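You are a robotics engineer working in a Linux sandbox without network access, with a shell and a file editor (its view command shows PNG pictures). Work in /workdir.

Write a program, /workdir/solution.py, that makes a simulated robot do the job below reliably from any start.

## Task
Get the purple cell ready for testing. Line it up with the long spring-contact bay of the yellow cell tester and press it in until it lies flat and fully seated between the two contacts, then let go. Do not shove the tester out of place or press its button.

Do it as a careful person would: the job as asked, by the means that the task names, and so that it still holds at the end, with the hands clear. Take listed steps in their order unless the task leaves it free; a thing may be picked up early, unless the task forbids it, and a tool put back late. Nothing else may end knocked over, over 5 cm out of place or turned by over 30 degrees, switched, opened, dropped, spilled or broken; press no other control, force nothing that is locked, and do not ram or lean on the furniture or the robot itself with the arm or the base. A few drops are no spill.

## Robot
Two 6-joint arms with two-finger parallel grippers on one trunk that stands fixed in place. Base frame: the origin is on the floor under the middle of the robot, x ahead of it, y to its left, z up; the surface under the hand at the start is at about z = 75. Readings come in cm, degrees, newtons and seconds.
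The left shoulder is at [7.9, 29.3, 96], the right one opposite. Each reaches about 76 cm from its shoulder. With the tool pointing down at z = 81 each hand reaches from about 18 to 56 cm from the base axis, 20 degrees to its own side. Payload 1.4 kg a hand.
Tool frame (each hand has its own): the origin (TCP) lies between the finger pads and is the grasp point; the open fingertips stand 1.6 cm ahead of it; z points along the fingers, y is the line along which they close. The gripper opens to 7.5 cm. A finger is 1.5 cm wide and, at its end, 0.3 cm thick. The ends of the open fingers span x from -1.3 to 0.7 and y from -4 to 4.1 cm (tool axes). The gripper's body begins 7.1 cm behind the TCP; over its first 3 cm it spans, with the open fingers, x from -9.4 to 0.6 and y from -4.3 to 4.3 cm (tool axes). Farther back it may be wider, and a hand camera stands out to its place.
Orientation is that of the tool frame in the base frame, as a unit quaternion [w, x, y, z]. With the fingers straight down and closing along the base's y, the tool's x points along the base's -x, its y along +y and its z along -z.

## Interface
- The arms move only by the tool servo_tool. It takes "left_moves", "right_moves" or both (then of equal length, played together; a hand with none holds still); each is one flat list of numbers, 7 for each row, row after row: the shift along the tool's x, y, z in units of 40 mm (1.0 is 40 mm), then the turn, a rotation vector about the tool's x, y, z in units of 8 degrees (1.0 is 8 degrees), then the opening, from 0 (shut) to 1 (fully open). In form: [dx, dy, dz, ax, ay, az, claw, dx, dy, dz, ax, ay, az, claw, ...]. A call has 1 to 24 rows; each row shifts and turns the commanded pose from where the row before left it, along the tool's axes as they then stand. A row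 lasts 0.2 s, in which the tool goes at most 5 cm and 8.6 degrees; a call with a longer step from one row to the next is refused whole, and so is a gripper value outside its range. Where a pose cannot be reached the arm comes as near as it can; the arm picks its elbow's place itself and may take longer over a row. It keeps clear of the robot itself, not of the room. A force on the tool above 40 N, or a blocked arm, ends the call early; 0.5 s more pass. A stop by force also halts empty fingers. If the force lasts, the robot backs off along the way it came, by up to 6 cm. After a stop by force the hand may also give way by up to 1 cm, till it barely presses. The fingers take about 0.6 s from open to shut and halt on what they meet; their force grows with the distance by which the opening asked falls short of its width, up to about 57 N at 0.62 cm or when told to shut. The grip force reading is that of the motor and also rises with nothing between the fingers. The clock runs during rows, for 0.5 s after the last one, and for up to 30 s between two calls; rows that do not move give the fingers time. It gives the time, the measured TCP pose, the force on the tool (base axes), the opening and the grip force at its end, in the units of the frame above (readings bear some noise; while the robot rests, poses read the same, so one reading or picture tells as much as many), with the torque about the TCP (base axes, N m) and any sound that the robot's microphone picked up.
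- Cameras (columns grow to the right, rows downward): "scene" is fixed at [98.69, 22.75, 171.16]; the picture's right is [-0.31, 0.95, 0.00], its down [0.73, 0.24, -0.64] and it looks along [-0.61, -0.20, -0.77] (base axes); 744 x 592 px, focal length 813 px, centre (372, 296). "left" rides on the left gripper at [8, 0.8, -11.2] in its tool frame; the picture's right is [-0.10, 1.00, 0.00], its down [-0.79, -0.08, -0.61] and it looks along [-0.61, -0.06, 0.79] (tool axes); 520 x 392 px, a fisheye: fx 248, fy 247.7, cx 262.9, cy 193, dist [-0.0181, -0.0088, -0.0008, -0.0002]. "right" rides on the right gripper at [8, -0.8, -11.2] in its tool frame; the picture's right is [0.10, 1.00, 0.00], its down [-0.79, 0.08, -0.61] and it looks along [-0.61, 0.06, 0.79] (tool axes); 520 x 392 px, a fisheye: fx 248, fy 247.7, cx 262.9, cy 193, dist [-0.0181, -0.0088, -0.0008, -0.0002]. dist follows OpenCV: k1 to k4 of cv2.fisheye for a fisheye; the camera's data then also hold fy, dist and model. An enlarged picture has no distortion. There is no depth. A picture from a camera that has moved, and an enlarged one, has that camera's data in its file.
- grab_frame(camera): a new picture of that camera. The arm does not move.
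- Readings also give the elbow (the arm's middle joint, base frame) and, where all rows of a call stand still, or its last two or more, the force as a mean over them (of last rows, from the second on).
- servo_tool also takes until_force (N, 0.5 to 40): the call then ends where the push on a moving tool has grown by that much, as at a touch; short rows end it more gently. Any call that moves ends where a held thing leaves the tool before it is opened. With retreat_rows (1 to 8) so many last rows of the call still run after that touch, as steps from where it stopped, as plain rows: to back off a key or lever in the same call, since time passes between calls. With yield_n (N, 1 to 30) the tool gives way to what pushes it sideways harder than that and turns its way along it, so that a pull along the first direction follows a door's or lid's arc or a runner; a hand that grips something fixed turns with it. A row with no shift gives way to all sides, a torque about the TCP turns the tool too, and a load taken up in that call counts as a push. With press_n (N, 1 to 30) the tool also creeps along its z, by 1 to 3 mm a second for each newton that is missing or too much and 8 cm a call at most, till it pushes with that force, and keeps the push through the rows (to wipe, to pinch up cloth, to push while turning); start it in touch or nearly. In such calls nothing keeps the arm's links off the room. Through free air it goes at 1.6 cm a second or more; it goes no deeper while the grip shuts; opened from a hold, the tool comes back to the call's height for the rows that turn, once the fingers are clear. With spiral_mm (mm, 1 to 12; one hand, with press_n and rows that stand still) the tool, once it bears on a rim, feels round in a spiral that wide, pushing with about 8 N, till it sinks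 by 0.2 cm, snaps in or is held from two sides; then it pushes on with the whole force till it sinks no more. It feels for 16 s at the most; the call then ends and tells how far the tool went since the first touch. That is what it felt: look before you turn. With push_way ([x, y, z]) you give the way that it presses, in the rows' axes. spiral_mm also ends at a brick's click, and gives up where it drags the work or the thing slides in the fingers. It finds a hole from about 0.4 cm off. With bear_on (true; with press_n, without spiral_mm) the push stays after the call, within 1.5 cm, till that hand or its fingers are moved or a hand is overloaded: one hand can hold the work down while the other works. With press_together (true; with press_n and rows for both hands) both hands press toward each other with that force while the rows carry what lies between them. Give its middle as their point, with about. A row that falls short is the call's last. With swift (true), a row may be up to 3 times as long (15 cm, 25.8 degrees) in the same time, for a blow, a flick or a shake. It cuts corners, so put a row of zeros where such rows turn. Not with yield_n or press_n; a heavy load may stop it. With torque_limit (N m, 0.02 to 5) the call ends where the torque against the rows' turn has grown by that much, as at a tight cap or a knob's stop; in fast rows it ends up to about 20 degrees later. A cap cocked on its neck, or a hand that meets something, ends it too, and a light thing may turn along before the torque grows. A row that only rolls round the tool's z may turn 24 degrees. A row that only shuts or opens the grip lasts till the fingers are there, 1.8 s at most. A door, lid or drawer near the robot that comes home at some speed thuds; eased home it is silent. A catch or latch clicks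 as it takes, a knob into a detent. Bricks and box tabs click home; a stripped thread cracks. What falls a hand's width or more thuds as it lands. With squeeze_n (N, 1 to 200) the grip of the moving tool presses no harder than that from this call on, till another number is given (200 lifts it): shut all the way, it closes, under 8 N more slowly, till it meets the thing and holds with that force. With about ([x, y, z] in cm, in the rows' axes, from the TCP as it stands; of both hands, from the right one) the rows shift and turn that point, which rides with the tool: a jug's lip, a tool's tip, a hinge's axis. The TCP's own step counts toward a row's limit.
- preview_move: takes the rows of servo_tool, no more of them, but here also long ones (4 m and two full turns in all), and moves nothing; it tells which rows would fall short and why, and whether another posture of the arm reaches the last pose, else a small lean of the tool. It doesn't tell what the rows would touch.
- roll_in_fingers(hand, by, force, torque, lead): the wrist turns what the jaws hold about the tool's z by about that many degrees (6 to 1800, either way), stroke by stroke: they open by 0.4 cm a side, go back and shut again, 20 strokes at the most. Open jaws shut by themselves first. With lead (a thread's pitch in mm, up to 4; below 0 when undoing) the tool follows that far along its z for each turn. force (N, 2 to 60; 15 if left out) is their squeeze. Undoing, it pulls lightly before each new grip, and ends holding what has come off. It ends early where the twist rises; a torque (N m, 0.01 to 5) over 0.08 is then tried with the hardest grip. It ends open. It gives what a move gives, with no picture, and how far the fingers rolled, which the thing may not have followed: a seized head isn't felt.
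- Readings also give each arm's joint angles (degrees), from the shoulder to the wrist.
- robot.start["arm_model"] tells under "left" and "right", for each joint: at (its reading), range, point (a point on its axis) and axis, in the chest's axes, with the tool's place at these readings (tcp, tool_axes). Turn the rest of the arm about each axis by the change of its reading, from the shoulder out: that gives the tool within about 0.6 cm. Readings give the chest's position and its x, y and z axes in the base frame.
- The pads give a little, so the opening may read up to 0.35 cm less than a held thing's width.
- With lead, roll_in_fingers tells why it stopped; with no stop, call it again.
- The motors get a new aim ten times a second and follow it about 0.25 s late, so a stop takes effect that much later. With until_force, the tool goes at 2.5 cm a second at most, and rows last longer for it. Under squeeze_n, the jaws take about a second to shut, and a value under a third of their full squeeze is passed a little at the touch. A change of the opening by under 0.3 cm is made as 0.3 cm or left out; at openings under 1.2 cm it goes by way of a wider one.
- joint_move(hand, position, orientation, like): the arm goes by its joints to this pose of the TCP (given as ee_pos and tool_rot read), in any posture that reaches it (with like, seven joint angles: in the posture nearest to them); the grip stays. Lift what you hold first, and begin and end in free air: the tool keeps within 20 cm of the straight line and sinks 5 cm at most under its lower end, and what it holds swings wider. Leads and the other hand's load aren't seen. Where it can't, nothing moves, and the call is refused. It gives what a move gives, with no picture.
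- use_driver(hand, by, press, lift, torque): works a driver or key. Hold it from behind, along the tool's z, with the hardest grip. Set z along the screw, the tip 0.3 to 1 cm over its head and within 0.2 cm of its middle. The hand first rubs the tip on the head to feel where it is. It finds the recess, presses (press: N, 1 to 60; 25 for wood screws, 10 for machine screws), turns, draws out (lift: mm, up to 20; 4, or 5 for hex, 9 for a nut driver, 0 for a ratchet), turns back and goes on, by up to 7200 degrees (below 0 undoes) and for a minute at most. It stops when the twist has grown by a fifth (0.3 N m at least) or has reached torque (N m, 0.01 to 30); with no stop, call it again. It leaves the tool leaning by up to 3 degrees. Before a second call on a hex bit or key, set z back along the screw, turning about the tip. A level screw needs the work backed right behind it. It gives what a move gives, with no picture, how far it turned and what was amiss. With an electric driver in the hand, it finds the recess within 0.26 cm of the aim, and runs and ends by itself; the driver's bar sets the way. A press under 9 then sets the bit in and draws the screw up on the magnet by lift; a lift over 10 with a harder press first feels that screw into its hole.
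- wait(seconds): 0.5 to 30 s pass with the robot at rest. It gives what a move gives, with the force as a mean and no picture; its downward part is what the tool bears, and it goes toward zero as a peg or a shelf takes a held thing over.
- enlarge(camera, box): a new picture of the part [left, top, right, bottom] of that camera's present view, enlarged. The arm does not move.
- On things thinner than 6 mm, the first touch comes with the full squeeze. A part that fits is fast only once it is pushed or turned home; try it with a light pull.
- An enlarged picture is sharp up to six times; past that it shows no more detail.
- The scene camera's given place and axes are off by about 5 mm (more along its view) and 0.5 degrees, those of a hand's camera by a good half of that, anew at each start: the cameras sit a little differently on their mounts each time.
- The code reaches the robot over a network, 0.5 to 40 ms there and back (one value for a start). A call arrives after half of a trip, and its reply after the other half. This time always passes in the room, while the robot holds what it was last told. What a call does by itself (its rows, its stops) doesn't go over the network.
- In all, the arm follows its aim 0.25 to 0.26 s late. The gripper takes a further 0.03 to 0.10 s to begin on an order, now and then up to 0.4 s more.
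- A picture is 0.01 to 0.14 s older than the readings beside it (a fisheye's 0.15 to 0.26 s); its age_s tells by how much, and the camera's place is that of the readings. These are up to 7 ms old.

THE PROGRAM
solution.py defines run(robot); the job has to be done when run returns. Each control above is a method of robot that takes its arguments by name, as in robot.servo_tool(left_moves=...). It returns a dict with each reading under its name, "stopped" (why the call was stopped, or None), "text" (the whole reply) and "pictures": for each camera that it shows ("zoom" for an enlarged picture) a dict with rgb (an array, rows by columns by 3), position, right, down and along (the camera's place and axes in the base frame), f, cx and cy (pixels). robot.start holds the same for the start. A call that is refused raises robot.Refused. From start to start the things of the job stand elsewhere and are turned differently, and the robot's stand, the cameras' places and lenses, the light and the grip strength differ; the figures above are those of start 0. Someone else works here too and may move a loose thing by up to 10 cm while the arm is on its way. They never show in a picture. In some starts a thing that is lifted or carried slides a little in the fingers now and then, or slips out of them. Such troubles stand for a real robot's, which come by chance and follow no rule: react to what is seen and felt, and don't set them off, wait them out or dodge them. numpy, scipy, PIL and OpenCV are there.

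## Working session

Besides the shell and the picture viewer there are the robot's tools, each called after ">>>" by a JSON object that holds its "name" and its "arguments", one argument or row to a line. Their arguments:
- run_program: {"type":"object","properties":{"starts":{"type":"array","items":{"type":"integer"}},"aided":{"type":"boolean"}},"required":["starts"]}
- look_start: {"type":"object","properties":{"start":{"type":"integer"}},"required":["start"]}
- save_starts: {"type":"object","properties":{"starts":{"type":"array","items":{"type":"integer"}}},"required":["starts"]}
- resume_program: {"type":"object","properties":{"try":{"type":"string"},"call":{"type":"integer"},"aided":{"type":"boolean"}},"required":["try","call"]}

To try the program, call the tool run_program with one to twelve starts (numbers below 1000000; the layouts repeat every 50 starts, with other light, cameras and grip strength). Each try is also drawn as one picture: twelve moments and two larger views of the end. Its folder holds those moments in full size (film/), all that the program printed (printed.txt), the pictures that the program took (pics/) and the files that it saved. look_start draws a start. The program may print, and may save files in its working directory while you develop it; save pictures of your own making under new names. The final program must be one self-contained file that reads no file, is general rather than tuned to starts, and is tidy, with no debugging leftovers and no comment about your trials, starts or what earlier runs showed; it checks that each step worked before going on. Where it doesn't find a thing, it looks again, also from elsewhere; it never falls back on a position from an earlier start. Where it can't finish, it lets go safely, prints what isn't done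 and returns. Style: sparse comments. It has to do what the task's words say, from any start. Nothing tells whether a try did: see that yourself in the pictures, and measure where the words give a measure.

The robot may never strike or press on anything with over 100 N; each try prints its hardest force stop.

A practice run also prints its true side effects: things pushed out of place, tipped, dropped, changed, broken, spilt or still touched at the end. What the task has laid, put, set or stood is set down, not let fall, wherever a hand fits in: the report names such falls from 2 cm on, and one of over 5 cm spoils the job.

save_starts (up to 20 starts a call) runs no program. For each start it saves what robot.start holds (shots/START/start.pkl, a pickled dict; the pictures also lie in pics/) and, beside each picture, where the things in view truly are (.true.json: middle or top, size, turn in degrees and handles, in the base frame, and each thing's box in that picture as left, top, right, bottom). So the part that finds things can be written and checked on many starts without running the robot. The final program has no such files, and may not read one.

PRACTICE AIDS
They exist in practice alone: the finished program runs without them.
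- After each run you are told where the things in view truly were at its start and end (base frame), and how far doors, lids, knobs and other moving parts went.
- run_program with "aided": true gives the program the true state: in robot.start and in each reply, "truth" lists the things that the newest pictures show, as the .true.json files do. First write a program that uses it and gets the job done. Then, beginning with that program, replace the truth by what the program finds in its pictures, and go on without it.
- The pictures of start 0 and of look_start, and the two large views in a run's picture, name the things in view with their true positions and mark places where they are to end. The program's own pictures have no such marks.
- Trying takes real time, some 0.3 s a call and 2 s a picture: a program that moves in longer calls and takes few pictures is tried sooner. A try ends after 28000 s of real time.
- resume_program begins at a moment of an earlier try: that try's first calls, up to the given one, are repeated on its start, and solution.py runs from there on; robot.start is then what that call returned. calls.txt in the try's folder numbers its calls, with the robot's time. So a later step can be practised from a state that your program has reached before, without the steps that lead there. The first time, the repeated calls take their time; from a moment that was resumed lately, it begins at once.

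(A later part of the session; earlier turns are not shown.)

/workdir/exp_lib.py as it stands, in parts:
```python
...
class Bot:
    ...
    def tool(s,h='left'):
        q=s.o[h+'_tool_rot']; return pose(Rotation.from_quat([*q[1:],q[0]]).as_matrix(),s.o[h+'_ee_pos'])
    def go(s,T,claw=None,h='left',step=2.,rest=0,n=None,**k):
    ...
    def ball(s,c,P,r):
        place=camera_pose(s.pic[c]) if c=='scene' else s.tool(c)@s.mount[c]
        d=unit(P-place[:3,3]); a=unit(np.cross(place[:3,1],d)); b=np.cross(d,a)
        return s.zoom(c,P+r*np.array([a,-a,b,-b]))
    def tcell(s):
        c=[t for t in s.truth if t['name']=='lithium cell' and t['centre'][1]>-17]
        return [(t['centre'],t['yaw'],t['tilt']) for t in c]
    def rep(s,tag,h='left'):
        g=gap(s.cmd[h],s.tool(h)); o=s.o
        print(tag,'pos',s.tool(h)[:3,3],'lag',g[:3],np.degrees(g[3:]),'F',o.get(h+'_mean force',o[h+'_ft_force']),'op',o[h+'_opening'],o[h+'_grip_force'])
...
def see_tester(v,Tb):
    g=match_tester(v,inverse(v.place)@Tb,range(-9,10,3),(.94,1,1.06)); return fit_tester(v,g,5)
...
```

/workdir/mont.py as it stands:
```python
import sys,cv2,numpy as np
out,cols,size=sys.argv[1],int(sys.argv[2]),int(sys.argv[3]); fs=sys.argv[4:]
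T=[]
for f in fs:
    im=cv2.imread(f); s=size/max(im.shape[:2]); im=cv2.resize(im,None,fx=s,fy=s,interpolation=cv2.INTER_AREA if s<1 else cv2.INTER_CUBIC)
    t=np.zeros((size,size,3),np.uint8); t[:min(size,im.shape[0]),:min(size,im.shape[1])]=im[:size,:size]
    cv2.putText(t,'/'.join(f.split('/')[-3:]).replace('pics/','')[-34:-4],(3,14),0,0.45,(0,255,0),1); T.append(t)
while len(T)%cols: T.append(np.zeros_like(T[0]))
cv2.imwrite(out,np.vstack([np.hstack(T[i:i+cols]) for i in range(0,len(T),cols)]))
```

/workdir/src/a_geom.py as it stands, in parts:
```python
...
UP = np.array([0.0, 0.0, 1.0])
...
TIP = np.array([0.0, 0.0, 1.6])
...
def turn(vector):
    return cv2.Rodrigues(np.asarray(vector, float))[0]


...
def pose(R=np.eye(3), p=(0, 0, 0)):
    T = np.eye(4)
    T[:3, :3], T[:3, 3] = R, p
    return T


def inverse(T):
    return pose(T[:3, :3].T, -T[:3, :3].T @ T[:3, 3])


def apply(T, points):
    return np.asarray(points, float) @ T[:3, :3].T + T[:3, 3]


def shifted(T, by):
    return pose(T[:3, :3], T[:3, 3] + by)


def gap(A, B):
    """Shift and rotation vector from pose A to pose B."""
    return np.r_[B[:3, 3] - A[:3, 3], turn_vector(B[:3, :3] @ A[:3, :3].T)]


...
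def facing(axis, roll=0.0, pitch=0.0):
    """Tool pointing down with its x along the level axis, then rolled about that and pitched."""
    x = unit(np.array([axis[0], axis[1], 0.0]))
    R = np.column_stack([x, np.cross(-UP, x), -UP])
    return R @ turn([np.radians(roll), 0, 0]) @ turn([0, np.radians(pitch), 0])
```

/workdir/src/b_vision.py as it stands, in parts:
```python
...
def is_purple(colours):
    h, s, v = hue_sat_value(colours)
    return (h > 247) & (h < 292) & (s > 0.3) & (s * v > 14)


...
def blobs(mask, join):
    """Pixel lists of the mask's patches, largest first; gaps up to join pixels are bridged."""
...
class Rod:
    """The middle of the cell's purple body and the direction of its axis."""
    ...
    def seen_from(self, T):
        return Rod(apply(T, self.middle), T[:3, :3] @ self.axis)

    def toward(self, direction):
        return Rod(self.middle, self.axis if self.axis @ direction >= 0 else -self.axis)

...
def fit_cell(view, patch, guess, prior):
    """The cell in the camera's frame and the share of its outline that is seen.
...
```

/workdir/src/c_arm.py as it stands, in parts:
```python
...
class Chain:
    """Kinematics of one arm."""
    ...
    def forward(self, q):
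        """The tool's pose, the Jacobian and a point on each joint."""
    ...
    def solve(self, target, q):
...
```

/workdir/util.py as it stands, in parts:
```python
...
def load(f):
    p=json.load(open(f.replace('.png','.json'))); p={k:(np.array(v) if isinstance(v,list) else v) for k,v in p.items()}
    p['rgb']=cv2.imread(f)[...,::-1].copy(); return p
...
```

View /workdir/pics/a.png

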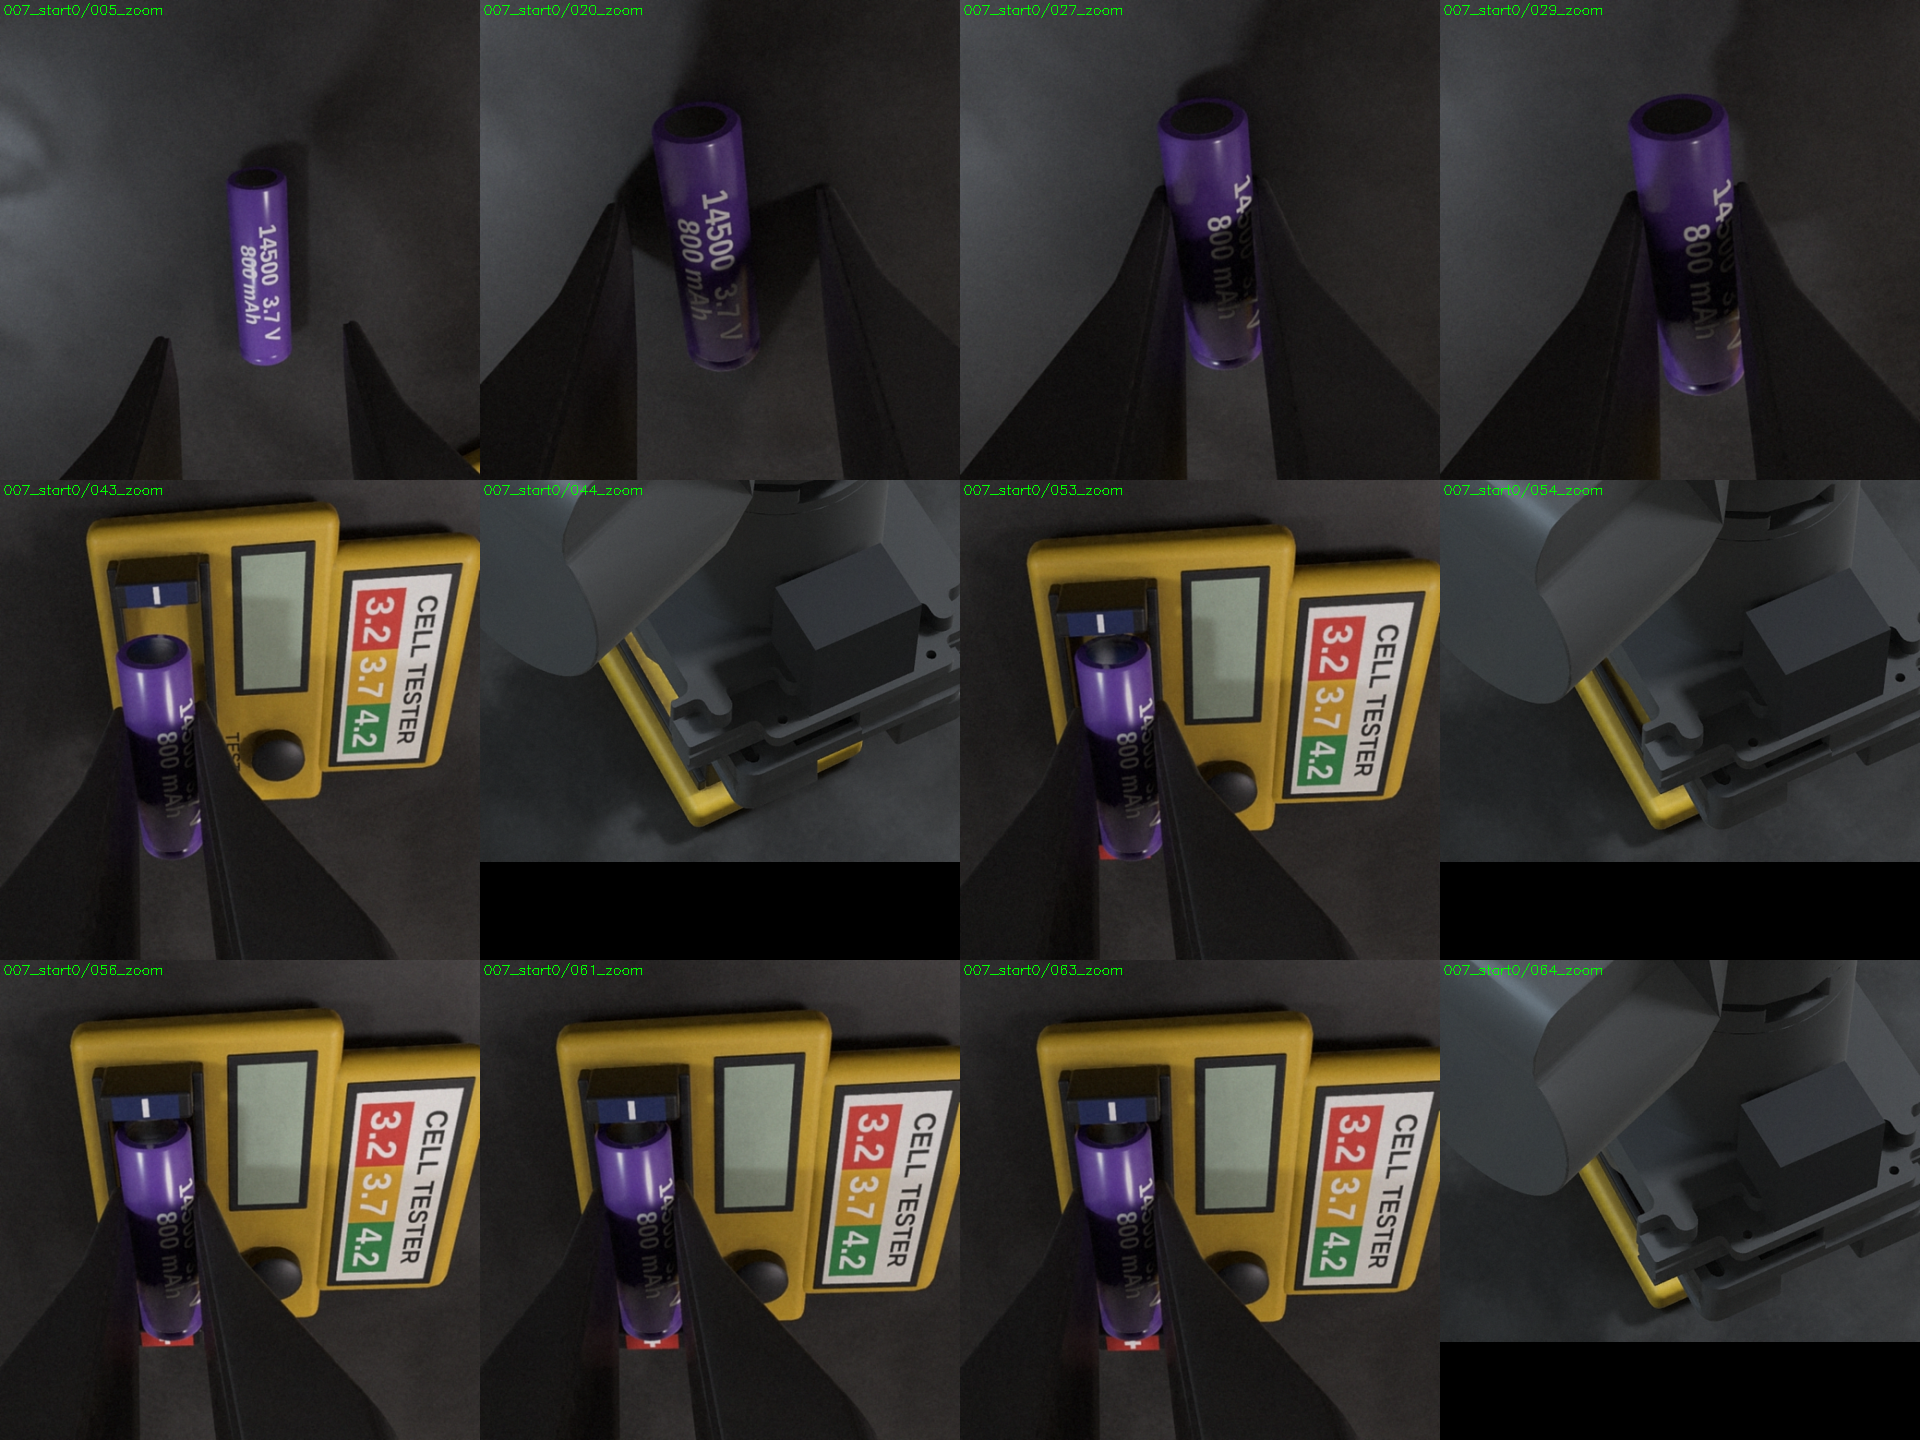

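```bash
cd /workdir; tail -4 runs/007_start0/calls.txt; cat > body.py <<'E'
def run(robot):
    st=dict(robot.start); st['pictures']={c:robot.grab_frame(camera=c)['pictures'][c] for c in('left','scene')}
    robot.start=st
    b=Bot(robot); Tb=pose(turn(UP*np.radians(45)),[48.6,8.3,74.78])
    def look(tag):
        nonlocal Tb
        v=b.ball('left',apply(Tb,[0,1.5,2]),4.6)
        T,n=see_tester(v,Tb); Tb=v.place@T
        P=blobs(is_purple(v.smooth),25); patch=np.vstack([p for p in P if len(p)>300])
        r,sh=fit_cell(v,patch,Rod([0,0,2],[1,0,0]).seen_from(T),lambda r:np.zeros(1))
        c=r.seen_from(inverse(T)).toward([1,0,0])
        print(tag,'n',n,round(sh,2),'cell',c.middle,np.degrees(c.axis[1:]),'tip',apply(inverse(Tb)@b.tool(),TIP),b.tcell())
    b.claw['left']=0
    b.go(shifted(b.cmd['left'],1.2*UP),rest=2); b.rep('relax'); look('relax')
    b.go(b.cmd['left'],.26,rest=4); b.rep('open'); look('open')
    b.go(shifted(b.cmd['left'],2.8*UP),step=.7,rest=2); b.rep('up'); look('up')
    b.go(b.cmd['left'],0.08,rest=4); b.rep('shut'); look('shut')
    tip=apply(inverse(Tb)@b.tool(),TIP)
    b.go(shifted(b.cmd['left'],Tb[:3,:3]@[-tip[0],-tip[1],0]),rest=2); look('centre')
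    for dz in(1,.5,.5,.5,.7,1,1,1,1):
        b.go(shifted(b.cmd['left'],-dz*UP),step=.4,rest=2); b.rep('press'); look('press')
    b.go(shifted(b.cmd['left'],9*UP),step=1,rest=2); b.rep('up');b.go(b.cmd['left'],1,rest=4); look('end')
    b.go(shifted(b.cmd['left'],[-12,10,8]),rest=2)
    b.ball('scene',apply(Tb,[0,0,2]),4)
E
cat src/a_geom.py src/b_vision.py src/c_arm.py exp_lib.py body.py > solution.py
```

```text
54 45.5 s servo_tool
55 45.5 s enlarge
56 45.8 s enlarge
57 46.9 s servo_tool
```

>>> {"name": "resume_program", "arguments": {
  "try": "runs/007_start0",
  "call": 57,
  "aided": true
}}

```text
start 0: the program ran to its end; ended at 78 s after 35 calls; force stops 0; side effects: none; picture: runs/008_start0/film.png
truly, at the start (base frame, cm): lithium cell middle [40.3, -1.7, 75.7], turned 11.0 degrees; tester bay top [48.9, 7.7, 76.2], turned 45.0 degrees; left pad reverse key middle [42.6, -17.0, 77.5], slid to -0.0 (shut 0.0, open 0.2); lithium cell middle [39.4, -18.6, 75.9], turned -129.0 degrees; left pad inner key middle [42.7, -18.9, 77.5], slid to -0.0 (shut 0.0, open 0.2); left pad outer key middle [44.6, -16.8, 77.5], slid to -0.0 (shut 0.0, open 0.2); test button middle [48.5, 10.9, 76.5], slid to -0.0 (shut 0.0, open 0.2); remote control lid middle [41.0, -19.8, 77.0], turned to -0.0 degrees (shut 0.0, open 125.0); right pad reverse key middle [38.4, -22.2, 77.5], slid to -0.0 (shut 0.0, open 0.2); cell tester middle [47.0, 9.6, 76.2], turned 45.0 degrees; right pad inner key middle [40.2, -22.1, 77.5], slid to -0.0 (shut 0.0, open 0.2); left pad forward key middle [44.6, -18.7, 77.5], slid to -0.0 (shut 0.0, open 0.2); remote control middle [41.1, -20.0, 76.0], turned -129.0 degrees; right pad outer key middle [38.6,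 -24.0, 77.5], slid to -0.0 (shut 0.0, open 0.2); right pad forward key middle [40.5, -24.0, 77.5], slid to -0.0 (shut 0.0, open 0.2); near small motor middle [39.9, -28.1, 75.8], turned 53.0 degrees
truly, at the end (base frame, cm): lithium cell middle [47.9, 8.4, 76.9], turned 45.0 degrees; tester bay top [47.9, 8.4, 76.2], turned 44.0 degrees; test button middle [47.6, 11.6, 76.5], slid to -0.0 (shut 0.0, open 0.2); cell tester middle [46.1, 10.3, 76.2], turned 44.0 degrees; lithium cell middle [22.0, -38.2, 76.1], turned -134.0 degrees; cell tray middle [23.7, -39.9, 75.7], turned -135.0 degrees; near gear motor middle [39.0, -30.0, 75.5], turned 71.0 degrees; right pad outer key middle [38.6, -24.0, 77.5], slid to -0.0 (shut 0.0, open 0.2); near small motor middle [39.9, -28.1, 75.8], turned 53.0 degrees; right pad reverse key middle [38.4, -22.2, 77.5], slid to -0.0 (shut 0.0, open 0.2); right pad forward key middle [40.5, -24.0, 77.5], slid to -0.0 (shut 0.0, open 0.2); spare motor middle [12.3, -42.1, 75.8], turned -75.0 degrees; right pad inner key middle [40.2, -22.1, 77.5], slid to -0.0 (shut 0.0, open 0.2); brass tip cleaner middle [21.9, -52.3, 76.1], turned -135.0 degrees; solder coil middle [14.2, -48.1, 75.4], turned -135.0 degrees; remote control lid middle [41.0, -19.8, 77.0], turned to -0.0 degrees (shut 0.0, open 125.0)
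truly, parts that move: left pad reverse key slides from 0 (shut) to 2 (open) mm: -0 at the start, -0 to -0 on the way, -0 at the end; left pad inner key slides from 0 (shut) to 2 (open) mm: -0 at the start, -0 to -0 on the way, -0 at the end; left pad outer key slides from 0 (shut) to 2 (open) mm: -0 at the start, -0 to -0 on the way, -0 at the end; test button slides from 0 (shut) to 2 (open) mm: -0 at the start, -0 to -0 on the way, -0 at the end; remote control lid turns from 0 (shut) to 125 (open) degrees: -0 at the start, -0 to -0 on the way, -0 at the end; right pad reverse key slides from 0 (shut) to 2 (open) mm: -0 at the start, -0 to -0 on the way, -0 at the end; right pad inner key slides from 0 (shut) to 2 (open) mm: -0 at the start, -0 to -0 on the way, -0 at the end; left pad forward key slides from 0 (shut) to 2 (open) mm: -0 at the start, -0 to -0 on the way, -0 at the end
7.94 79.83] lag [-0.19  0.03 -2.44] [ 0.33  1.36 -0.11] F [-0.62, 0.21, -1.3] op 0.59 0.2
shut n 602 0.3 cell [-0.05  0.03  2.28] [-0.03  0.4 ] tip [-0.54 -0.04  3.38] [([48.7, 7.7, 77.3], 44.0, 54)]
centre n 606 0.38 cell [-0.05  0.03  2.28] [0.03 0.55] tip [-0.26 -0.15  3.63] [([48.7, 7.7, 77.3], 44.0, 54)]
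press pos [49.03  8.04 80.01] lag [ 0.12 -0.25 -1.24] [-0.13  0.32 -0.  ] F [-4.78, 1.67, 1.31] op 0.59 0.0
press n 604 0.24 cell [-0.13 -0.13  2.44] [-5.04 -1.91] tip [-0.03 -0.52  3.63] [([48.7, 7.7, 77.3], 44.0, 54)]
press pos [49.11  8.02 79.74] lag [ 0.2  -0.27 -1.01] [-0.26  0.02 -0.  ] F [-2.26, 0.64, 1.64] op 0.59 0.0
press n 599 0.18 cell [ 0.02 -0.24  2.03] [-7.43  1.32] tip [ 0.02 -0.62  3.35] [([48.7, 7.7, 77.3], 44.0, 54)]
press pos [49.15  8.01 79.47] lag [ 0.24 -0.28 -0.78] [-0.36 -0.02 -0.  ] F [-0.32, -0.42, 3.22] op 0.59 0.1
press n 596 0.16 cell [-0.28 -0.22  2.65] [-8.04 -3.51] tip [ 0.03 -0.69  3.1 ] [([48.7, 7.7, 77.2], 44.0, 55)]
press pos [49.15  7.97 79.33] lag [ 0.24 -0.32 -0.42] [-0.53 -0.21 -0.  ] F [1.03, -1.4, 3.49] op 0.59 0.1
press n 595 0.18 cell [-0.37 -0.26  2.65] [-8.51 -4.5 ] tip [ 0.01 -0.71  2.96] [([48.7, 7.7, 77.1], 44.0, 52)]
press pos [49.22  7.95 79.07] lag [ 0.31 -0.34  0.02] [-0.81 -0.44 -0.  ] F [3.45, -1.48, 5.78] op 0.63 0.0
press n 611 0.59 cell [ 1.24 -0.19  0.25] [0.77 3.16] tip [ 0.06 -0.81  2.73] [([48.7, 7.7, 76.9], 44.0, 47)]
press pos [49.76  7.62 78.35] lag [ 0.85 -0.67  0.3 ] [-1.84 -1.58  0.14] F [1.44, -1.37, 6.69] op 0.59 0.1
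press n 583 0.34 cell [-0.07 -0.08  1.91] [ 0.61 -0.8 ] tip [ 0.07 -1.11  2.72] [([48.7, 7.7, 76.9], 45.0, 30)]
press pos [49.8   7.61 78.16] lag [ 0.89 -0.68  1.11] [-1.91 -1.73  0.14] F [-1.48, 0.31, 8.13] op 0.59 0.0
press n 531 0.17 cell [0.05 0.08 1.54] [ 4.63 -8.38] tip [ 0.2  -1.51  1.89] [([48.7, 7.7, 76.9], 45.0, 28)]
press pos [49.81  7.62 78.12] lag [ 0.9  -0.67  2.07] [-2.16 -1.71  0.14] F [-2.52, 1.32, 11.18] op 0.63 0.1
press n 569 0.17 cell [0.01 0.06 1.65] [ 3.61 -8.91] tip [ 0.2  -1.53  1.89] [([48.7, 7.7, 76.9], 45.0, 27)]
press pos [49.78  7.51 78.09] lag [ 0.87 -0.78  3.04] [-2.5  -1.47 -0.01] F [-7.21, 3.36, 13.69] op 0.63 0.7
press n 568 0.41 cell [-0.04 -0.03  1.9 ] [ 0.84 -1.54] tip [ 0.19 -1.53  1.89] [([48.7, 7.6, 76.9], 45.0, 27)]
up pos [48.74  8.24 81.61] lag [-0.17 -0.05 -2.44] [ 0.01  1.85 -0.  ] F [2.4, -1.06, -2.12] op 0.59 0.0
end n 539 0.71 cell [-0.07 -0.03  1.96] [ 0.81 -1.  ] tip [ 0.2  -1.17  5.74] [([47.9, 8.4, 76.9], 45.0, 28)]
```

```bash
cd /workdir; head -8 runs/008_start0/printed.txt; F=(runs/008_start0/pics/*zoom.png); echo ${#F[@]}; python3 mont.py pics/a.png 4 480 ${F[1]} ${F[2]} ${F[3]} ${F[7]} ${F[9]} ${F[13]} ${F[14]} ${F[15]}
```

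```text
relax pos [48.56  7.92 78.3 ] lag [ 0.03  0.01 -1.17] [0. 0. 0.] F [-2.38, 0.86, 1.39] op 1.32 20.2
relax n 610 0.4 cell [-0.   -0.01  2.29] [ 0.9  -0.69] tip [-0.4  -0.15  1.92] [([48.8, 7.6, 77.3], 45.0, 36)]
open pos [48.72  7.83 78.33] lag [ 0.19 -0.08 -1.14] [-0.49 -0.32  0.1 ] F [-0.04, -0.47, 1.32] op 1.91 0.1
open n 620 0.38 cell [-0.01 -0.01  2.3 ] [ 0.95 -0.42] tip [-0.37 -0.38  1.97] [([48.8, 7.6, 77.3], 45.0, 36)]
up pos [48.21  8.   79.58] lag [-0.32  0.09 -2.69] [ 0.33  1.36 -0.  ] F [-0.45, -0.23, -1.95] op 1.91 0.1
up n 615 0.64 cell [-0.   -0.01  2.29] [ 1.03 -0.59] tip [-0.61  0.07  3.08] [([48.7, 7.7, 77.3], 45.0, 38)]
shut pos [48.34  7.94 79.83] lag [-0.19  0.03 -2.44] [ 0.33  1.36 -0.11] F [-0.62, 0.21, -1.3] op 0.59 0.2
shut n 602 0.3 cell [-0.05  0.03  2.28] [-0.03  0.4 ] tip [-0.54 -0.04  3.38] [([48.7, 7.7, 77.3], 44.0, 54)]
16
```

View /workdir/pics/a.png

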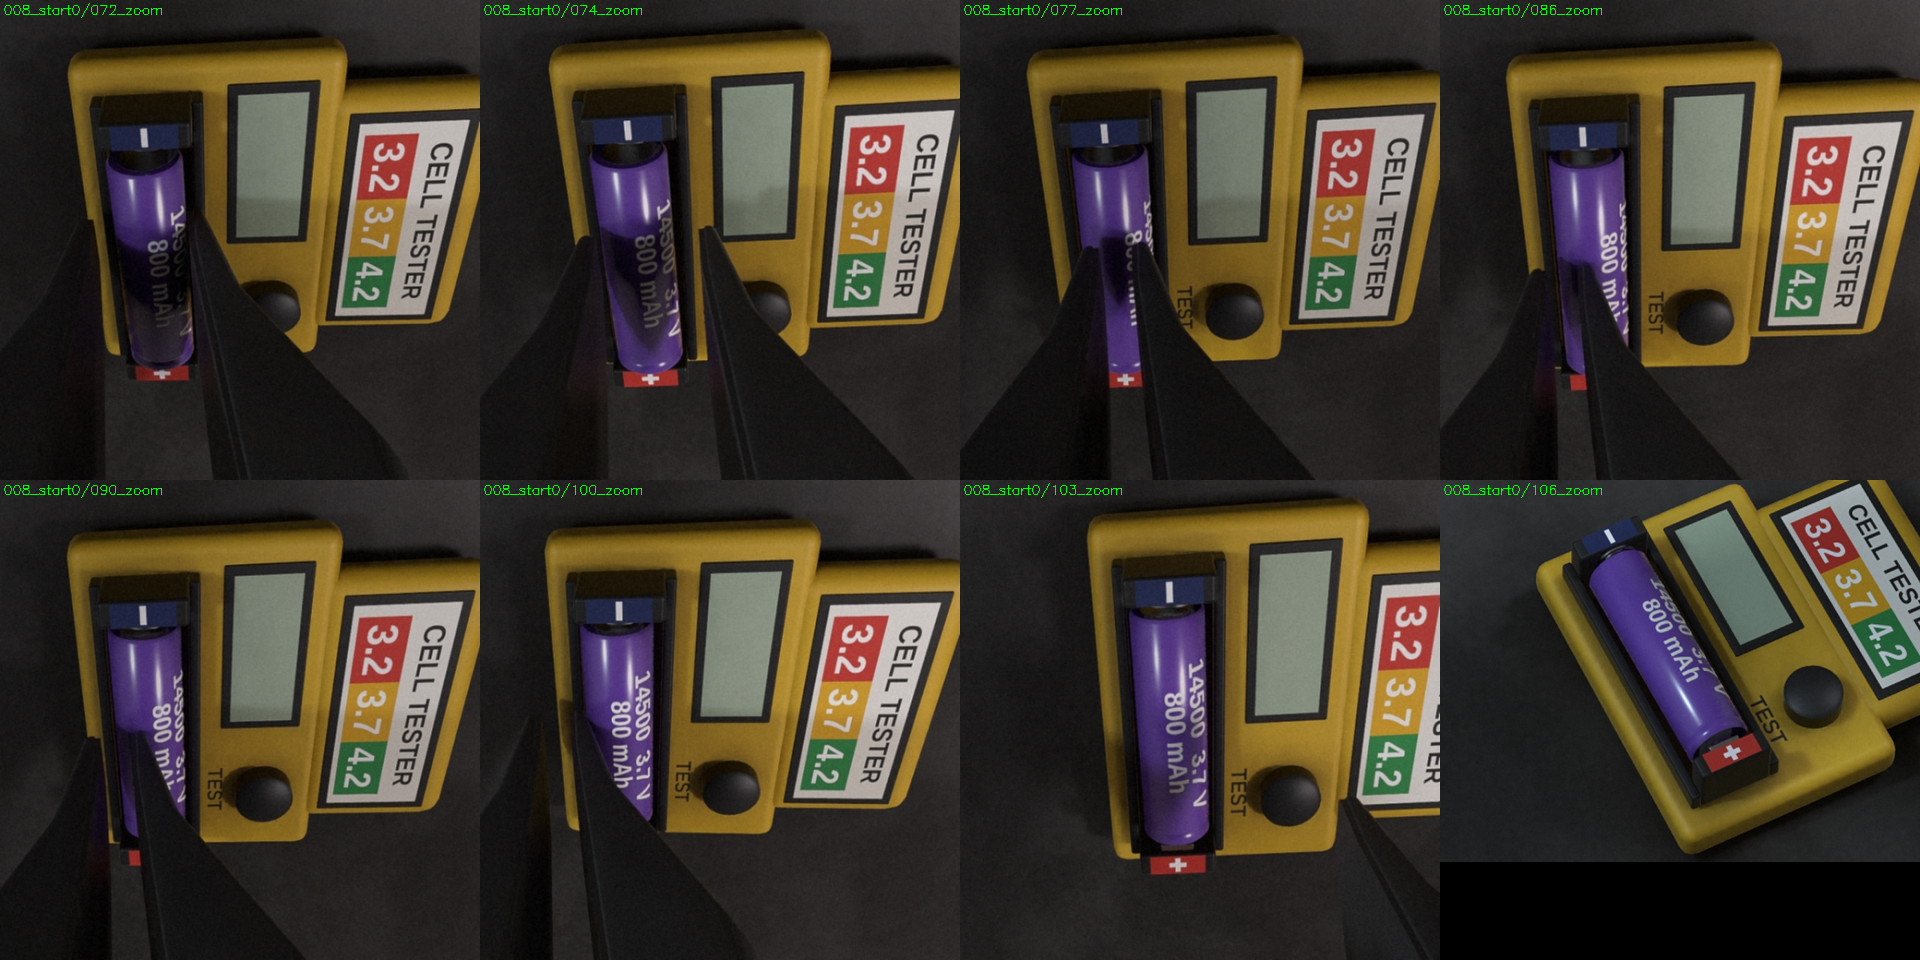

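```bash
cd /workdir; cat > t3.py <<'E'
exec(open('src/a_geom.py').read()+open('src/b_vision.py').read()+open('src/c_arm.py').read())
import pickle,sys
np.set_printoptions(precision=2,suppress=True,linewidth=200)
st=pickle.load(open('shots/0/start.pkl','rb')); ch=Chain(st,'left')
L=pickle.load(open('runs/007_start0/log.pkl','rb'))
X=[];Y=[];qp=None
for e in L:
    if e['h']!='left': continue
    o=e['o']; qr=np.radians(o['left_joint angles'])[ch.used]
    T,J,_=ch.forward(qr); q=ch.solve(e['T'],qr); qc=ch.solve(e['cmd'],qr)
    tau=J.T@np.r_[np.array(o.get('left_mean force',o['left_ft_force']))/100,o['left_torque']]
    print('fk',gap(T,e['T'])[:3],'q-qc',np.degrees(q-qc),'dq',np.degrees(q-qp) if qp is not None else '','tau',tau); qp=q
    X.append(q-qc);Y.append(tau)
X=np.array(X);Y=np.array(Y)
for i in range(6):
    A=np.c_[X[:,i],np.ones(len(X))]; c=np.linalg.lstsq(A,Y[:,i],rcond=None)[0]; print(i,c,np.std(Y[:,i]-A@c))
E
python3 t3.py
```

```text
fk [ 0.05 -0.01  0.01] q-qc [-0.25 -0.92  1.06 -0.38 -0.09 -0.41] dq  tau [-0.22  0.48  1.46  1.33  0.18 -0.27]
fk [-0.    0.04 -0.06] q-qc [-0.02 -0.6  -0.09  0.04 -0.03  0.16] dq [-0.29  2.67  1.33 -4.41  0.06 -2.59] tau [-0.01 -0.46 -0.3  -0.03 -0.01  0.04]
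fk [0.03 0.04 0.  ] q-qc [-0.15 -0.74  0.22 -0.13 -0.04  0.04] dq [-0.52  0.62  1.73 -2.34 -0.   -0.29] tau [ 0.21 -0.96 -0.47  0.06 -0.18  0.1 ]
fk [-0.01 -0.01 -0.03] q-qc [-0.07 -0.74 -0.    0.1  -0.04  0.11] dq [ 0.07  0.45  0.08 -0.53  0.    0.07] tau [-0.03 -0.62  0.    0.39 -0.04 -0.02]
fk [ 0.03  0.03 -0.01] q-qc [-0.15 -0.76 -0.16  0.28 -0.04  0.04] dq [-0.07  0.28 -0.02 -0.26 -0.   -0.07] tau [ 0.15 -0.9  -0.43  0.1  -0.13  0.05]
fk [-0.   -0.03  0.01] q-qc [-0.06 -0.56 -0.3   0.37 -0.03  0.01] dq [ 0.09  0.38 -0.01 -0.21  0.01 -0.03] tau [ 0.14 -0.45  0.32  0.63 -0.08 -0.03]
fk [-0.01  0.01 -0.04] q-qc [-0.09 -0.66 -0.26  0.28 -0.04 -0.01] dq [-0.03  0.1   0.12 -0.38 -0.01 -0.03] tau [-0.08 -0.54  0.02  0.36  0.   -0.  ]
fk [ 0.02 -0.03 -0.02] q-qc [-0.08 -0.72 -0.38  0.29 -0.04 -0.  ] dq [ 0.01  0.14 -0.03 -0.27 -0.01  0.01] tau [ 0.05 -0.83 -0.55 -0.08 -0.06  0.06]
fk [-0.02 -0.01 -0.04] q-qc [-0.06 -0.9  -0.26  0.36 -0.04  0.01] dq [ 0.01  0.02  0.21 -0.23  0.    0.01] tau [ 0.03 -1.43 -0.67  0.08 -0.05  0.04]
fk [-0.02 -0.01 -0.05] q-qc [-0.06 -1.1  -0.35  0.63 -0.04  0.01] dq [ 0.    0.01  0.01 -0.01  0.   -0.  ] tau [-0.06 -1.29 -0.42  0.3   0.02  0.02]
fk [ 0.05 -0.    0.02] q-qc [-0.03 -1.26 -0.48  0.93 -0.04  0.04] dq [ 0.04  0.04 -0.05  0.01  0.    0.04] tau [ 0.19 -0.98  0.58  1.17 -0.03 -0.14]
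fk [ 0.03 -0.01  0.01] q-qc [-0.   -1.48 -0.5   1.17 -0.04  0.07] dq [ 0.02 -0.02  0.06 -0.04  0.    0.02] tau [ 0.01 -1.56  0.29  1.2  -0.   -0.12]
fk [-0.04 -0.02 -0.01] q-qc [-0.05 -0.86 -0.32  0.38 -0.04  0.03] dq [-0.04  0.01 -0.07  0.06 -0.   -0.04] tau [ 0.1  -0.07  0.91  1.    0.01 -0.09]
fk [-0.   -0.03 -0.  ] q-qc [-0.05 -0.58 -0.17 -0.06 -0.04  0.02] dq [-0.01 -0.03  0.03 -0.   -0.   -0.01] tau [ 0.35  0.07  0.88  0.9  -0.06 -0.1 ]
fk [-0.01 -0.03  0.01] q-qc [-0.07 -0.22 -0.16 -0.34 -0.12 -0.  ] dq [-0.02  0.07 -0.15  0.16 -0.08 -0.02] tau [ 0.27  0.24  0.8   0.71 -0.06 -0.07]
fk [-0.01  0.06 -0.03] q-qc [-0.03 -0.09 -0.04 -0.36 -0.03  0.04] dq [ 0.04 -0.06  0.02  0.28  0.09  0.04] tau [ 0.14  0.12  0.28  0.22 -0.02  0.01]
fk [ 0.02 -0.03 -0.05] q-qc [ 0.01 -0.08  0.06 -0.06 -0.09 -0.03] dq [ 0.04  0.02  0.1   0.29 -0.06 -0.07] tau [-0.    0.16  0.44  0.37 -0.   -0.09]
fk [-0.01 -0.02  0.  ] q-qc [-0.02  0.92  0.56 -0.34  0.06 -0.06] dq [-0.03 -1.79 -1.94  4.95  0.15 -0.03] tau [-0.16  0.65 -0.01 -0.43  0.14  0.04]
fk [-0.01 -0.05 -0.06] q-qc [-0.27 -0.44 -0.3   0.34 -0.08 -0.75] dq [-14.96   1.65  -8.61   5.42  -0.14  21.41] tau [ 0.12  1.05  1.88  1.58  0.12 -0.36]
fk [-0.04 -0.01 -0.03] q-qc [-0.09 -0.1  -1.05  0.89 -0.25  0.12] dq [ 0.02 -0.5   3.4  -3.07  0.32 -0.92] tau [-0.05 -0.7  -0.99 -0.7  -0.07  0.15]
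fk [-0.03 -0.02 -0.01] q-qc [ 0.1  -0.06 -1.18  1.15  0.06  0.32] dq [-0.1   0.25  0.84 -0.85  0.08 -0.87] tau [ 0.26 -0.13  0.26  0.39 -0.11 -0.01]
fk [ 0.05 -0.01  0.03] q-qc [-0.04  0.1  -0.33  0.33 -0.28 -0.13] dq [ 0.06 -0.11  1.51 -1.74  0.8  -0.31] tau [ 0.12 -0.67 -1.05 -0.78 -0.11  0.17]
fk [ 0.04 -0.04  0.04] q-qc [ 0.02 -0.08  0.32 -0.    0.32 -0.12] dq [-0.08  0.32 -1.54  1.71 -0.15  0.03] tau [ 0.44  1.05  1.73  1.33 -0.08 -0.2 ]
fk [0.03 0.01 0.01] q-qc [ 0.06 -0.87  1.29 -0.79  0.44 -0.06] dq [-0.05  0.01 -0.84  0.52 -0.49  0.21] tau [ 0.5   1.41  2.53  2.04  0.04 -0.4 ]
fk [ 0.03  0.01 -0.01] q-qc [ 0.09 -0.62  0.29  0.05  0.48 -0.1 ] dq [ 0.03  0.12 -0.18  0.15  0.08  0.03] tau [ 0.41  0.48  1.44  1.38 -0.02 -0.25]
fk [ 0.04 -0.01 -0.01] q-qc [ 0.04 -0.32 -0.53  0.21  0.28 -0.22] dq [-0.02  0.32  0.35 -1.07 -0.09 -0.02] tau [ 0.02 -0.77 -0.36  0.07 -0.04 -0.03]
fk [-0.03 -0.06 -0.04] q-qc [ 0.15 -0.18 -0.11 -0.09  0.53 -0.09] dq [-0.   -0.32  2.32 -1.59 -0.07  0.11] tau [ 0.06 -0.62 -0.81 -0.52 -0.04  0.09]
fk [ 0.   -0.06 -0.03] q-qc [ 0.06 -0.38  0.28  0.04  0.36  0.34] dq [ 0.05  0.24 -0.49  0.49 -0.08 -0.05] tau [ 0.25  1.23  2.28  1.85  0.03 -0.31]
fk [ 0.06 -0.05  0.05] q-qc [ 0.06 -0.46  0.15  0.1   0.35  0.34] dq [-0.    0.24  0.17 -0.58 -0.   -0.  ] tau [ 0.37  0.48  1.53  1.46 -0.   -0.28]
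fk [ 0.02  0.01 -0.01] q-qc [ 0.03 -0.62 -0.34  0.66  0.27  0.3 ] dq [-0.04  0.17 -0.17 -0.07 -0.08 -0.04] tau [ 0.18 -0.28  0.77  1.06 -0.03 -0.17]
fk [ 0.01 -0.   -0.05] q-qc [ 0.01 -0.92 -0.48  1.01  0.19  0.28] dq [-0.02  0.05  0.12 -0.25 -0.08 -0.02] tau [ 0.14 -0.72  0.39  0.9  -0.02 -0.1 ]
fk [ 0.06 -0.01 -0.02] q-qc [ 0.04 -1.18 -0.82  1.61  0.19  0.31] dq [ 0.03  0.09 -0.09 -0.01  0.    0.03] tau [-0.07 -2.25 -1.    0.23 -0.08  0.02]
fk [ 0.03 -0.01 -0.06] q-qc [ 0.01 -1.66 -0.79  1.99  0.11  0.29] dq [-0.02 -0.12  0.26 -0.22 -0.08 -0.02] tau [-0.22 -3.33 -2.4  -0.69 -0.12  0.21]
0 [39.02  0.13] 0.16813011833941469
1 [65.84  0.3 ] 0.7997605813434915
2 [72.41  0.48] 0.8440113167970008
3 [-18.29   0.65] 0.7195724196901703
4 [ 1.35 -0.03] 0.07340216896333587
5 [10.24 -0.07] 0.1451919459556473
```

```bash
cd /workdir; python3 -c "
import pickle
L=pickle.load(open('runs/008_start0/log.pkl','rb'))
print({k for e in L for k in e['o']})"; cat > body.py <<'E'
def run(robot):
    b=Bot(robot); ch=Chain(robot.start,'left')
    b.go(pose(facing([-1,0]),[27,-35,98]),h='right',step=4)
    b.go(pose(facing([0,1]),[42,8,90]))
    T0=pose(facing([1,1],-10),[52.4,4.2,83]); b.go(T0,.2,rest=2); b.rep('at')
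    q0=ch.solve(T0,np.radians(b.o['left_joint angles'])[ch.used]); print(np.degrees(q0))
    def q(): return np.degrees(ch.solve(b.tool(),q0)-q0)
    def path(qs):
        A=b.cmd['left']; rows=[]
        for d in qs:
            B=ch.forward(q0+np.radians(d))[0]; g=gap(A,B); R=A[:3,:3]
            rows+=[*(R.T@g[:3]/4),*(np.degrees(R.T@g[3:])/8),.2]; A=B
        b.o=robot.servo_tool(left_moves=[float(x) for x in rows]); b.cmd['left']=A
    for j in range(6):
        amp=[.6,1.8,2.4,2.4,1.8,1.8][j]; out=[]
        for k in [1,2,3,4,5,6,5,4,3,2,1,0,-1,-2,-3,-4,-5,-6,-5,-4,-3,-2,-1,0]:
            d=np.zeros(6); d[j]=k*amp/6; path([d]); out.append((d[j],q()[j],(np.degrees(np.radians(b.o['left_joint angles'])[ch.used]-q0))[j]))
        print('joint',j); print(np.array(out).T); print('all',q())
    rng=np.random.default_rng(0)
    for mode in range(4):
      for it in range(4):
        d=rng.normal(size=6)*[.3,.5,.7,.7,.5,.5]; A=np.array([.4,1.2,1.6,1.6,.8,.8])
        if mode==0: path([d])
        if mode==1: path([d+A*(-1)**i*(1-i/12) for i in range(13)])
        if mode==2: path([d+A*(-1)**(i//2)*(1-(i//2)/8) for i in range(17)])
        if mode==3: path([d+.6*A*(-1)**i*(1-i/12) for i in range(13)])
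        print('mode',mode,'err',q()-d,gap(b.cmd['left'],b.tool())[:3],b.o['t'])
E
cat src/a_geom.py src/b_vision.py src/c_arm.py exp_lib.py body.py > solution.py
```

```text
{'left_elbow', 'right_joint angles', 'right_opening', 'left_ft_force', 'right_mean force', 'text', 'left_opening', 'left_torque', 'right_torque', 'stopped', 'right_tool_rot', 'chest axes', 'heard', "left joints allow a turn about the tool's z of", 'right_elbow', 'chest position', 'left_ee_pos', 'left_grip_force', 'left_joint angles', 'left_tool_rot', 'right_ee_pos', 'left_mean force', 'right_grip_force', 't', 'right_ft_force'}
```

>>> {"name": "run_program", "arguments": {
  "starts": [4]
}}

```text
start 4: the program crashed; ended at 118 s after 152 calls; force stops 0; side effects: none; picture: runs/009_start4/film.png
truly, at the start (base frame, cm): lithium cell middle [40.8, -5.6, 75.7], turned -57.0 degrees; tester bay top [52.4, 4.2, 76.2], turned 45.0 degrees; cell tester middle [50.6, 6.0, 76.2], turned 45.0 degrees; right pad reverse key middle [41.9, -25.7, 77.5], slid to -0.0 (shut 0.0, open 0.2); test button middle [52.0, 7.4, 76.5], slid to -0.0 (shut 0.0, open 0.2); left pad reverse key middle [46.1, -20.5, 77.5], slid to -0.0 (shut 0.0, open 0.2); lithium cell middle [43.0, -22.1, 75.9], turned -129.0 degrees; remote control lid middle [44.6, -23.4, 77.0], turned to -0.0 degrees (shut 0.0, open 125.0); left pad inner key middle [46.2, -22.4, 77.5], slid to -0.0 (shut 0.0, open 0.2); right pad inner key middle [43.8, -25.7, 77.5], slid to -0.0 (shut 0.0, open 0.2); right pad outer key middle [42.1, -27.5, 77.5], slid to -0.0 (shut 0.0, open 0.2); left pad outer key middle [48.1, -20.4, 77.5], slid to -0.0 (shut 0.0, open 0.2); right pad forward key middle [44.0, -27.5, 77.5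], slid to -0.0 (shut 0.0, open 0.2); left pad forward key middle [48.2, -22.3, 77.5], slid to -0.0 (shut 0.0, open 0.2); remote control middle [44.6, -23.5, 76.0], turned -129.0 degrees; near small motor flag middle [43.0, -31.3, 75.8], turned to -0.0 degrees (shut 0.0, open 360.0)
truly, at the end (base frame, cm): lithium cell middle [40.8, -5.6, 75.7], turned -57.0 degrees; tester bay top [52.4, 4.2, 76.2], turned 45.0 degrees; test button middle [52.0, 7.4, 76.5], slid to -0.0 (shut 0.0, open 0.2); cell tester middle [50.6, 6.0, 76.2], turned 45.0 degrees; craft stick offcut middle [65.5, 5.5, 75.1], turned -35.0 degrees; craft stick middle [61.9, -7.4, 75.1], turned -132.0 degrees; craft stick middle [67.6, -1.7, 75.1], turned -127.0 degrees; craft stick middle [66.7, -4.6, 75.1], turned -132.0 degrees; lithium cell middle [25.5, -41.8, 76.1], turned -134.0 degrees; cell tray middle [27.2, -43.5, 75.7], turned -135.0 degrees; cardboard plate middle [77.1, 6.4, 75.1], turned -131.0 degrees; left pad outer key middle [48.1, -20.4, 77.5], slid to -0.0 (shut 0.0, open 0.2); near gear motor flag middle [40.4, -32.7, 75.5], turned to 0.0 degrees (shut 0.0, open 360.0); left pad reverse key middle [46.1, -20.5, 77.5], slid to -0.0 (shut 0.0, open 0.2); right pad outer key middle [42.1, -27.5, 77.5], slid to -0.0 (shut 0.0, open 0.2); spare motor middle [15.9, -45.6, 75.8], turned -75.0 degrees
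truly, parts that move: right pad reverse key slides from 0 (shut) to 2 (open) mm: -0 at the start, -0 to -0 on the way, -0 at the end; test button slides from 0 (shut) to 2 (open) mm: -0 at the start, -0 to -0 on the way, -0 at the end; left pad reverse key slides from 0 (shut) to 2 (open) mm: -0 at the start, -0 to -0 on the way, -0 at the end; remote control lid turns from 0 (shut) to 125 (open) degrees: -0 at the start, -0 to -0 on the way, -0 at the end; left pad inner key slides from 0 (shut) to 2 (open) mm: -0 at the start, -0 to -0 on the way, -0 at the end; right pad inner key slides from 0 (shut) to 2 (open) mm: -0 at the start, -0 to -0 on the way, -0 at the end; right pad outer key slides from 0 (shut) to 2 (open) mm: -0 at the start, -0 to -0 on the way, -0 at the end; left pad outer key slides from 0 (shut) to 2 (open) mm: -0 at the start, -0 to -0 on the way, -0 at the end
2.   -1.6  -1.2  -0.8  -0.4   0.  ]
 [-0.64 -0.24  0.95  1.66  1.87  2.05  1.51  1.6   0.74  0.87  0.29 -0.23  0.05 -0.6  -0.71 -1.73 -1.52 -2.77 -2.26 -2.32 -1.89 -1.37 -0.62 -0.48]
 [-0.4  -0.3   1.    1.5   1.9   2.1   1.5   1.6   0.8   0.9   0.2  -0.2  -0.2  -0.6  -0.7  -1.9  -1.7  -2.8  -2.2  -2.4  -2.   -1.1  -0.6  -0.6 ]]
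all [ 0.05 -0.32  0.52 -0.48 -0.1  -0.05]
joint 4
[[ 0.3   0.6   0.9   1.2   1.5   1.8   1.5   1.2   0.9   0.6   0.3   0.   -0.3  -0.6  -0.9  -1.2  -1.5  -1.8  -1.5  -1.2  -0.9  -0.6  -0.3   0.  ]
 [-0.09 -0.08  0.4   0.66  0.92  1.23  1.24  1.13  0.98  0.49  0.61  0.25  0.08 -0.46 -0.35 -0.71 -1.03 -1.45 -1.46 -1.45 -1.21 -1.22 -0.88 -0.6 ]
 [ 0.06  0.06  0.36  0.66  0.96  1.26  1.26  1.16  0.96  0.56  0.56  0.26  0.06 -0.44 -0.44 -0.74 -1.04 -1.54 -1.34 -1.44 -1.24 -1.24 -0.84 -0.54]]
all [-0.18 -0.22  0.56 -0.29 -0.6  -0.14]
joint 5
[[ 0.3   0.6   0.9   1.2   1.5   1.8   1.5   1.2   0.9   0.6   0.3   0.   -0.3  -0.6  -0.9  -1.2  -1.5  -1.8  -1.5  -1.2  -0.9  -0.6  -0.3   0.  ]
 [ 0.18  0.34  0.34  0.57  1.16  1.15  1.15  1.15  0.95  0.94  0.62  0.26  0.31 -0.5  -0.5  -0.85 -0.96 -1.33 -1.31 -1.28 -1.08 -1.11 -0.73 -0.84]
 [ 0.13  0.33  0.33  0.43  1.23  1.23  1.23  1.23  0.93  0.93  0.63  0.23  0.23 -0.47 -0.47 -0.87 -1.07 -1.37 -1.37 -1.37 -1.07 -1.07 -0.77 -0.77]]
all [-0.08 -0.36  0.87 -0.6  -0.21 -0.84]
mode 0 err [-0.12 -0.37  0.54 -0.6  -0.06 -0.29] [0.11 0.03 0.1 ] 115.4
mode 0 err [-0.3  -0.69  0.49  0.03 -0.05 -0.09] [0.05 0.28 0.36] 116.3
mode 0 err [ 0.31 -0.13  0.44 -0.26  0.01 -0.03] [-0.21 -0.21 -0.09] 117.1
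mode 0 err [-0.23 -0.63  0.02 -0.31  0.17 -0.23] [0.36 0.07 0.59] 117.8
Traceback (most recent call last):
  File "solution.py", line 503, in run
    if mode==1: path([d+A*(-1)**i*(1-i/12) for i in range(13)])
                ~~~~^^^^^^^^^^^^^^^^^^^^^^^^^^^^^^^^^^^^^^^^^^^
  File "solution.py", line 492, in path
    b.o=robot.servo_tool(left_moves=[float(x) for x in rows]); b.cmd['left']=A
        ~~~~~~~~~~~~~~~~^^^^^^^^^^^^^^^^^^^^^^^^^^^^^^^^^^^^^
Refused: row 2 steps farther than a row can; nothing moved
```

```bash
cd /workdir; python3 -c "
import pickle
L=pickle.load(open('runs/008_start0/log.pkl','rb'))
print([(i,e['o']['heard']) for i,e in enumerate(L) if 'heard' in e['o']])"; head -22 runs/009_start4/printed.txt | grep -v '^ \[.*\]\]$' | cut -c1-180
```

```text
[(9, 'snap')]
at pos [52.43  4.08 83.67] lag [ 0.03 -0.12  0.67] [-0.12 -0.75  0.03] F [-2.89, 0.75, 0.65] op 1.49 0.1
[  33.1    53.61   61.59   55.     87.94 -101.73]
joint 0
[[ 0.1   0.2   0.3   0.4   0.5   0.6   0.5   0.4   0.3   0.2   0.1   0.   -0.1  -0.2  -0.3  -0.4  -0.5  -0.6  -0.5  -0.4  -0.3  -0.2  -0.1   0.  ]
 [ 0.22  0.36  0.3   0.33  0.35  0.41  0.39  0.37  0.33  0.27  0.24  0.19  0.12  0.06 -0.08 -0.09 -0.18 -0.28 -0.28 -0.27 -0.21 -0.07 -0.24  0.01]
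all [ 0.01 -0.87  0.79 -0.53  0.39  0.13]
joint 1
[[ 0.3   0.6   0.9   1.2   1.5   1.8   1.5   1.2   0.9   0.6   0.3   0.   -0.3  -0.6  -0.9  -1.2  -1.5  -1.8  -1.5  -1.2  -0.9  -0.6  -0.3   0.  ]
 [-0.72 -0.7  -0.09  0.37  0.34  0.66  0.84  0.84  0.74  0.77  0.76  0.44  0.3   0.27 -0.01 -0.25 -0.97 -1.03 -1.   -1.04 -0.9  -0.86 -0.97 -1.01]
all [-0.12 -1.01  1.18 -0.69 -0.15 -0.11]
joint 2
[[ 0.4   0.8   1.2   1.6   2.    2.4   2.    1.6   1.2   0.8   0.4   0.   -0.4  -0.8  -1.2  -1.6  -2.   -2.4  -2.   -1.6  -1.2  -0.8  -0.4   0.  ]
 [ 0.96  0.95  1.49  2.72  2.99  3.09  2.91  1.9   1.99  1.66  0.53  0.5  -0.01 -0.02 -1.52 -0.81 -1.79 -2.44 -1.22 -1.12 -0.89  0.32 -0.04  0.42]
all [-0.16 -0.39  0.42 -0.15 -0.16 -0.15]
joint 3
[[ 0.4   0.8   1.2   1.6   2.    2.4   2.    1.6   1.2   0.8   0.4   0.   -0.4  -0.8  -1.2  -1.6  -2.   -2.4  -2.   -1.6  -1.2  -0.8  -0.4   0.  ]
 [-0.64 -0.24  0.95  1.66  1.87  2.05  1.51  1.6   0.74  0.87  0.29 -0.23  0.05 -0.6  -0.71 -1.73 -1.52 -2.77 -2.26 -2.32 -1.89 -1.37 -0.62 -0.48]
all [ 0.05 -0.32  0.52 -0.48 -0.1  -0.05]
```

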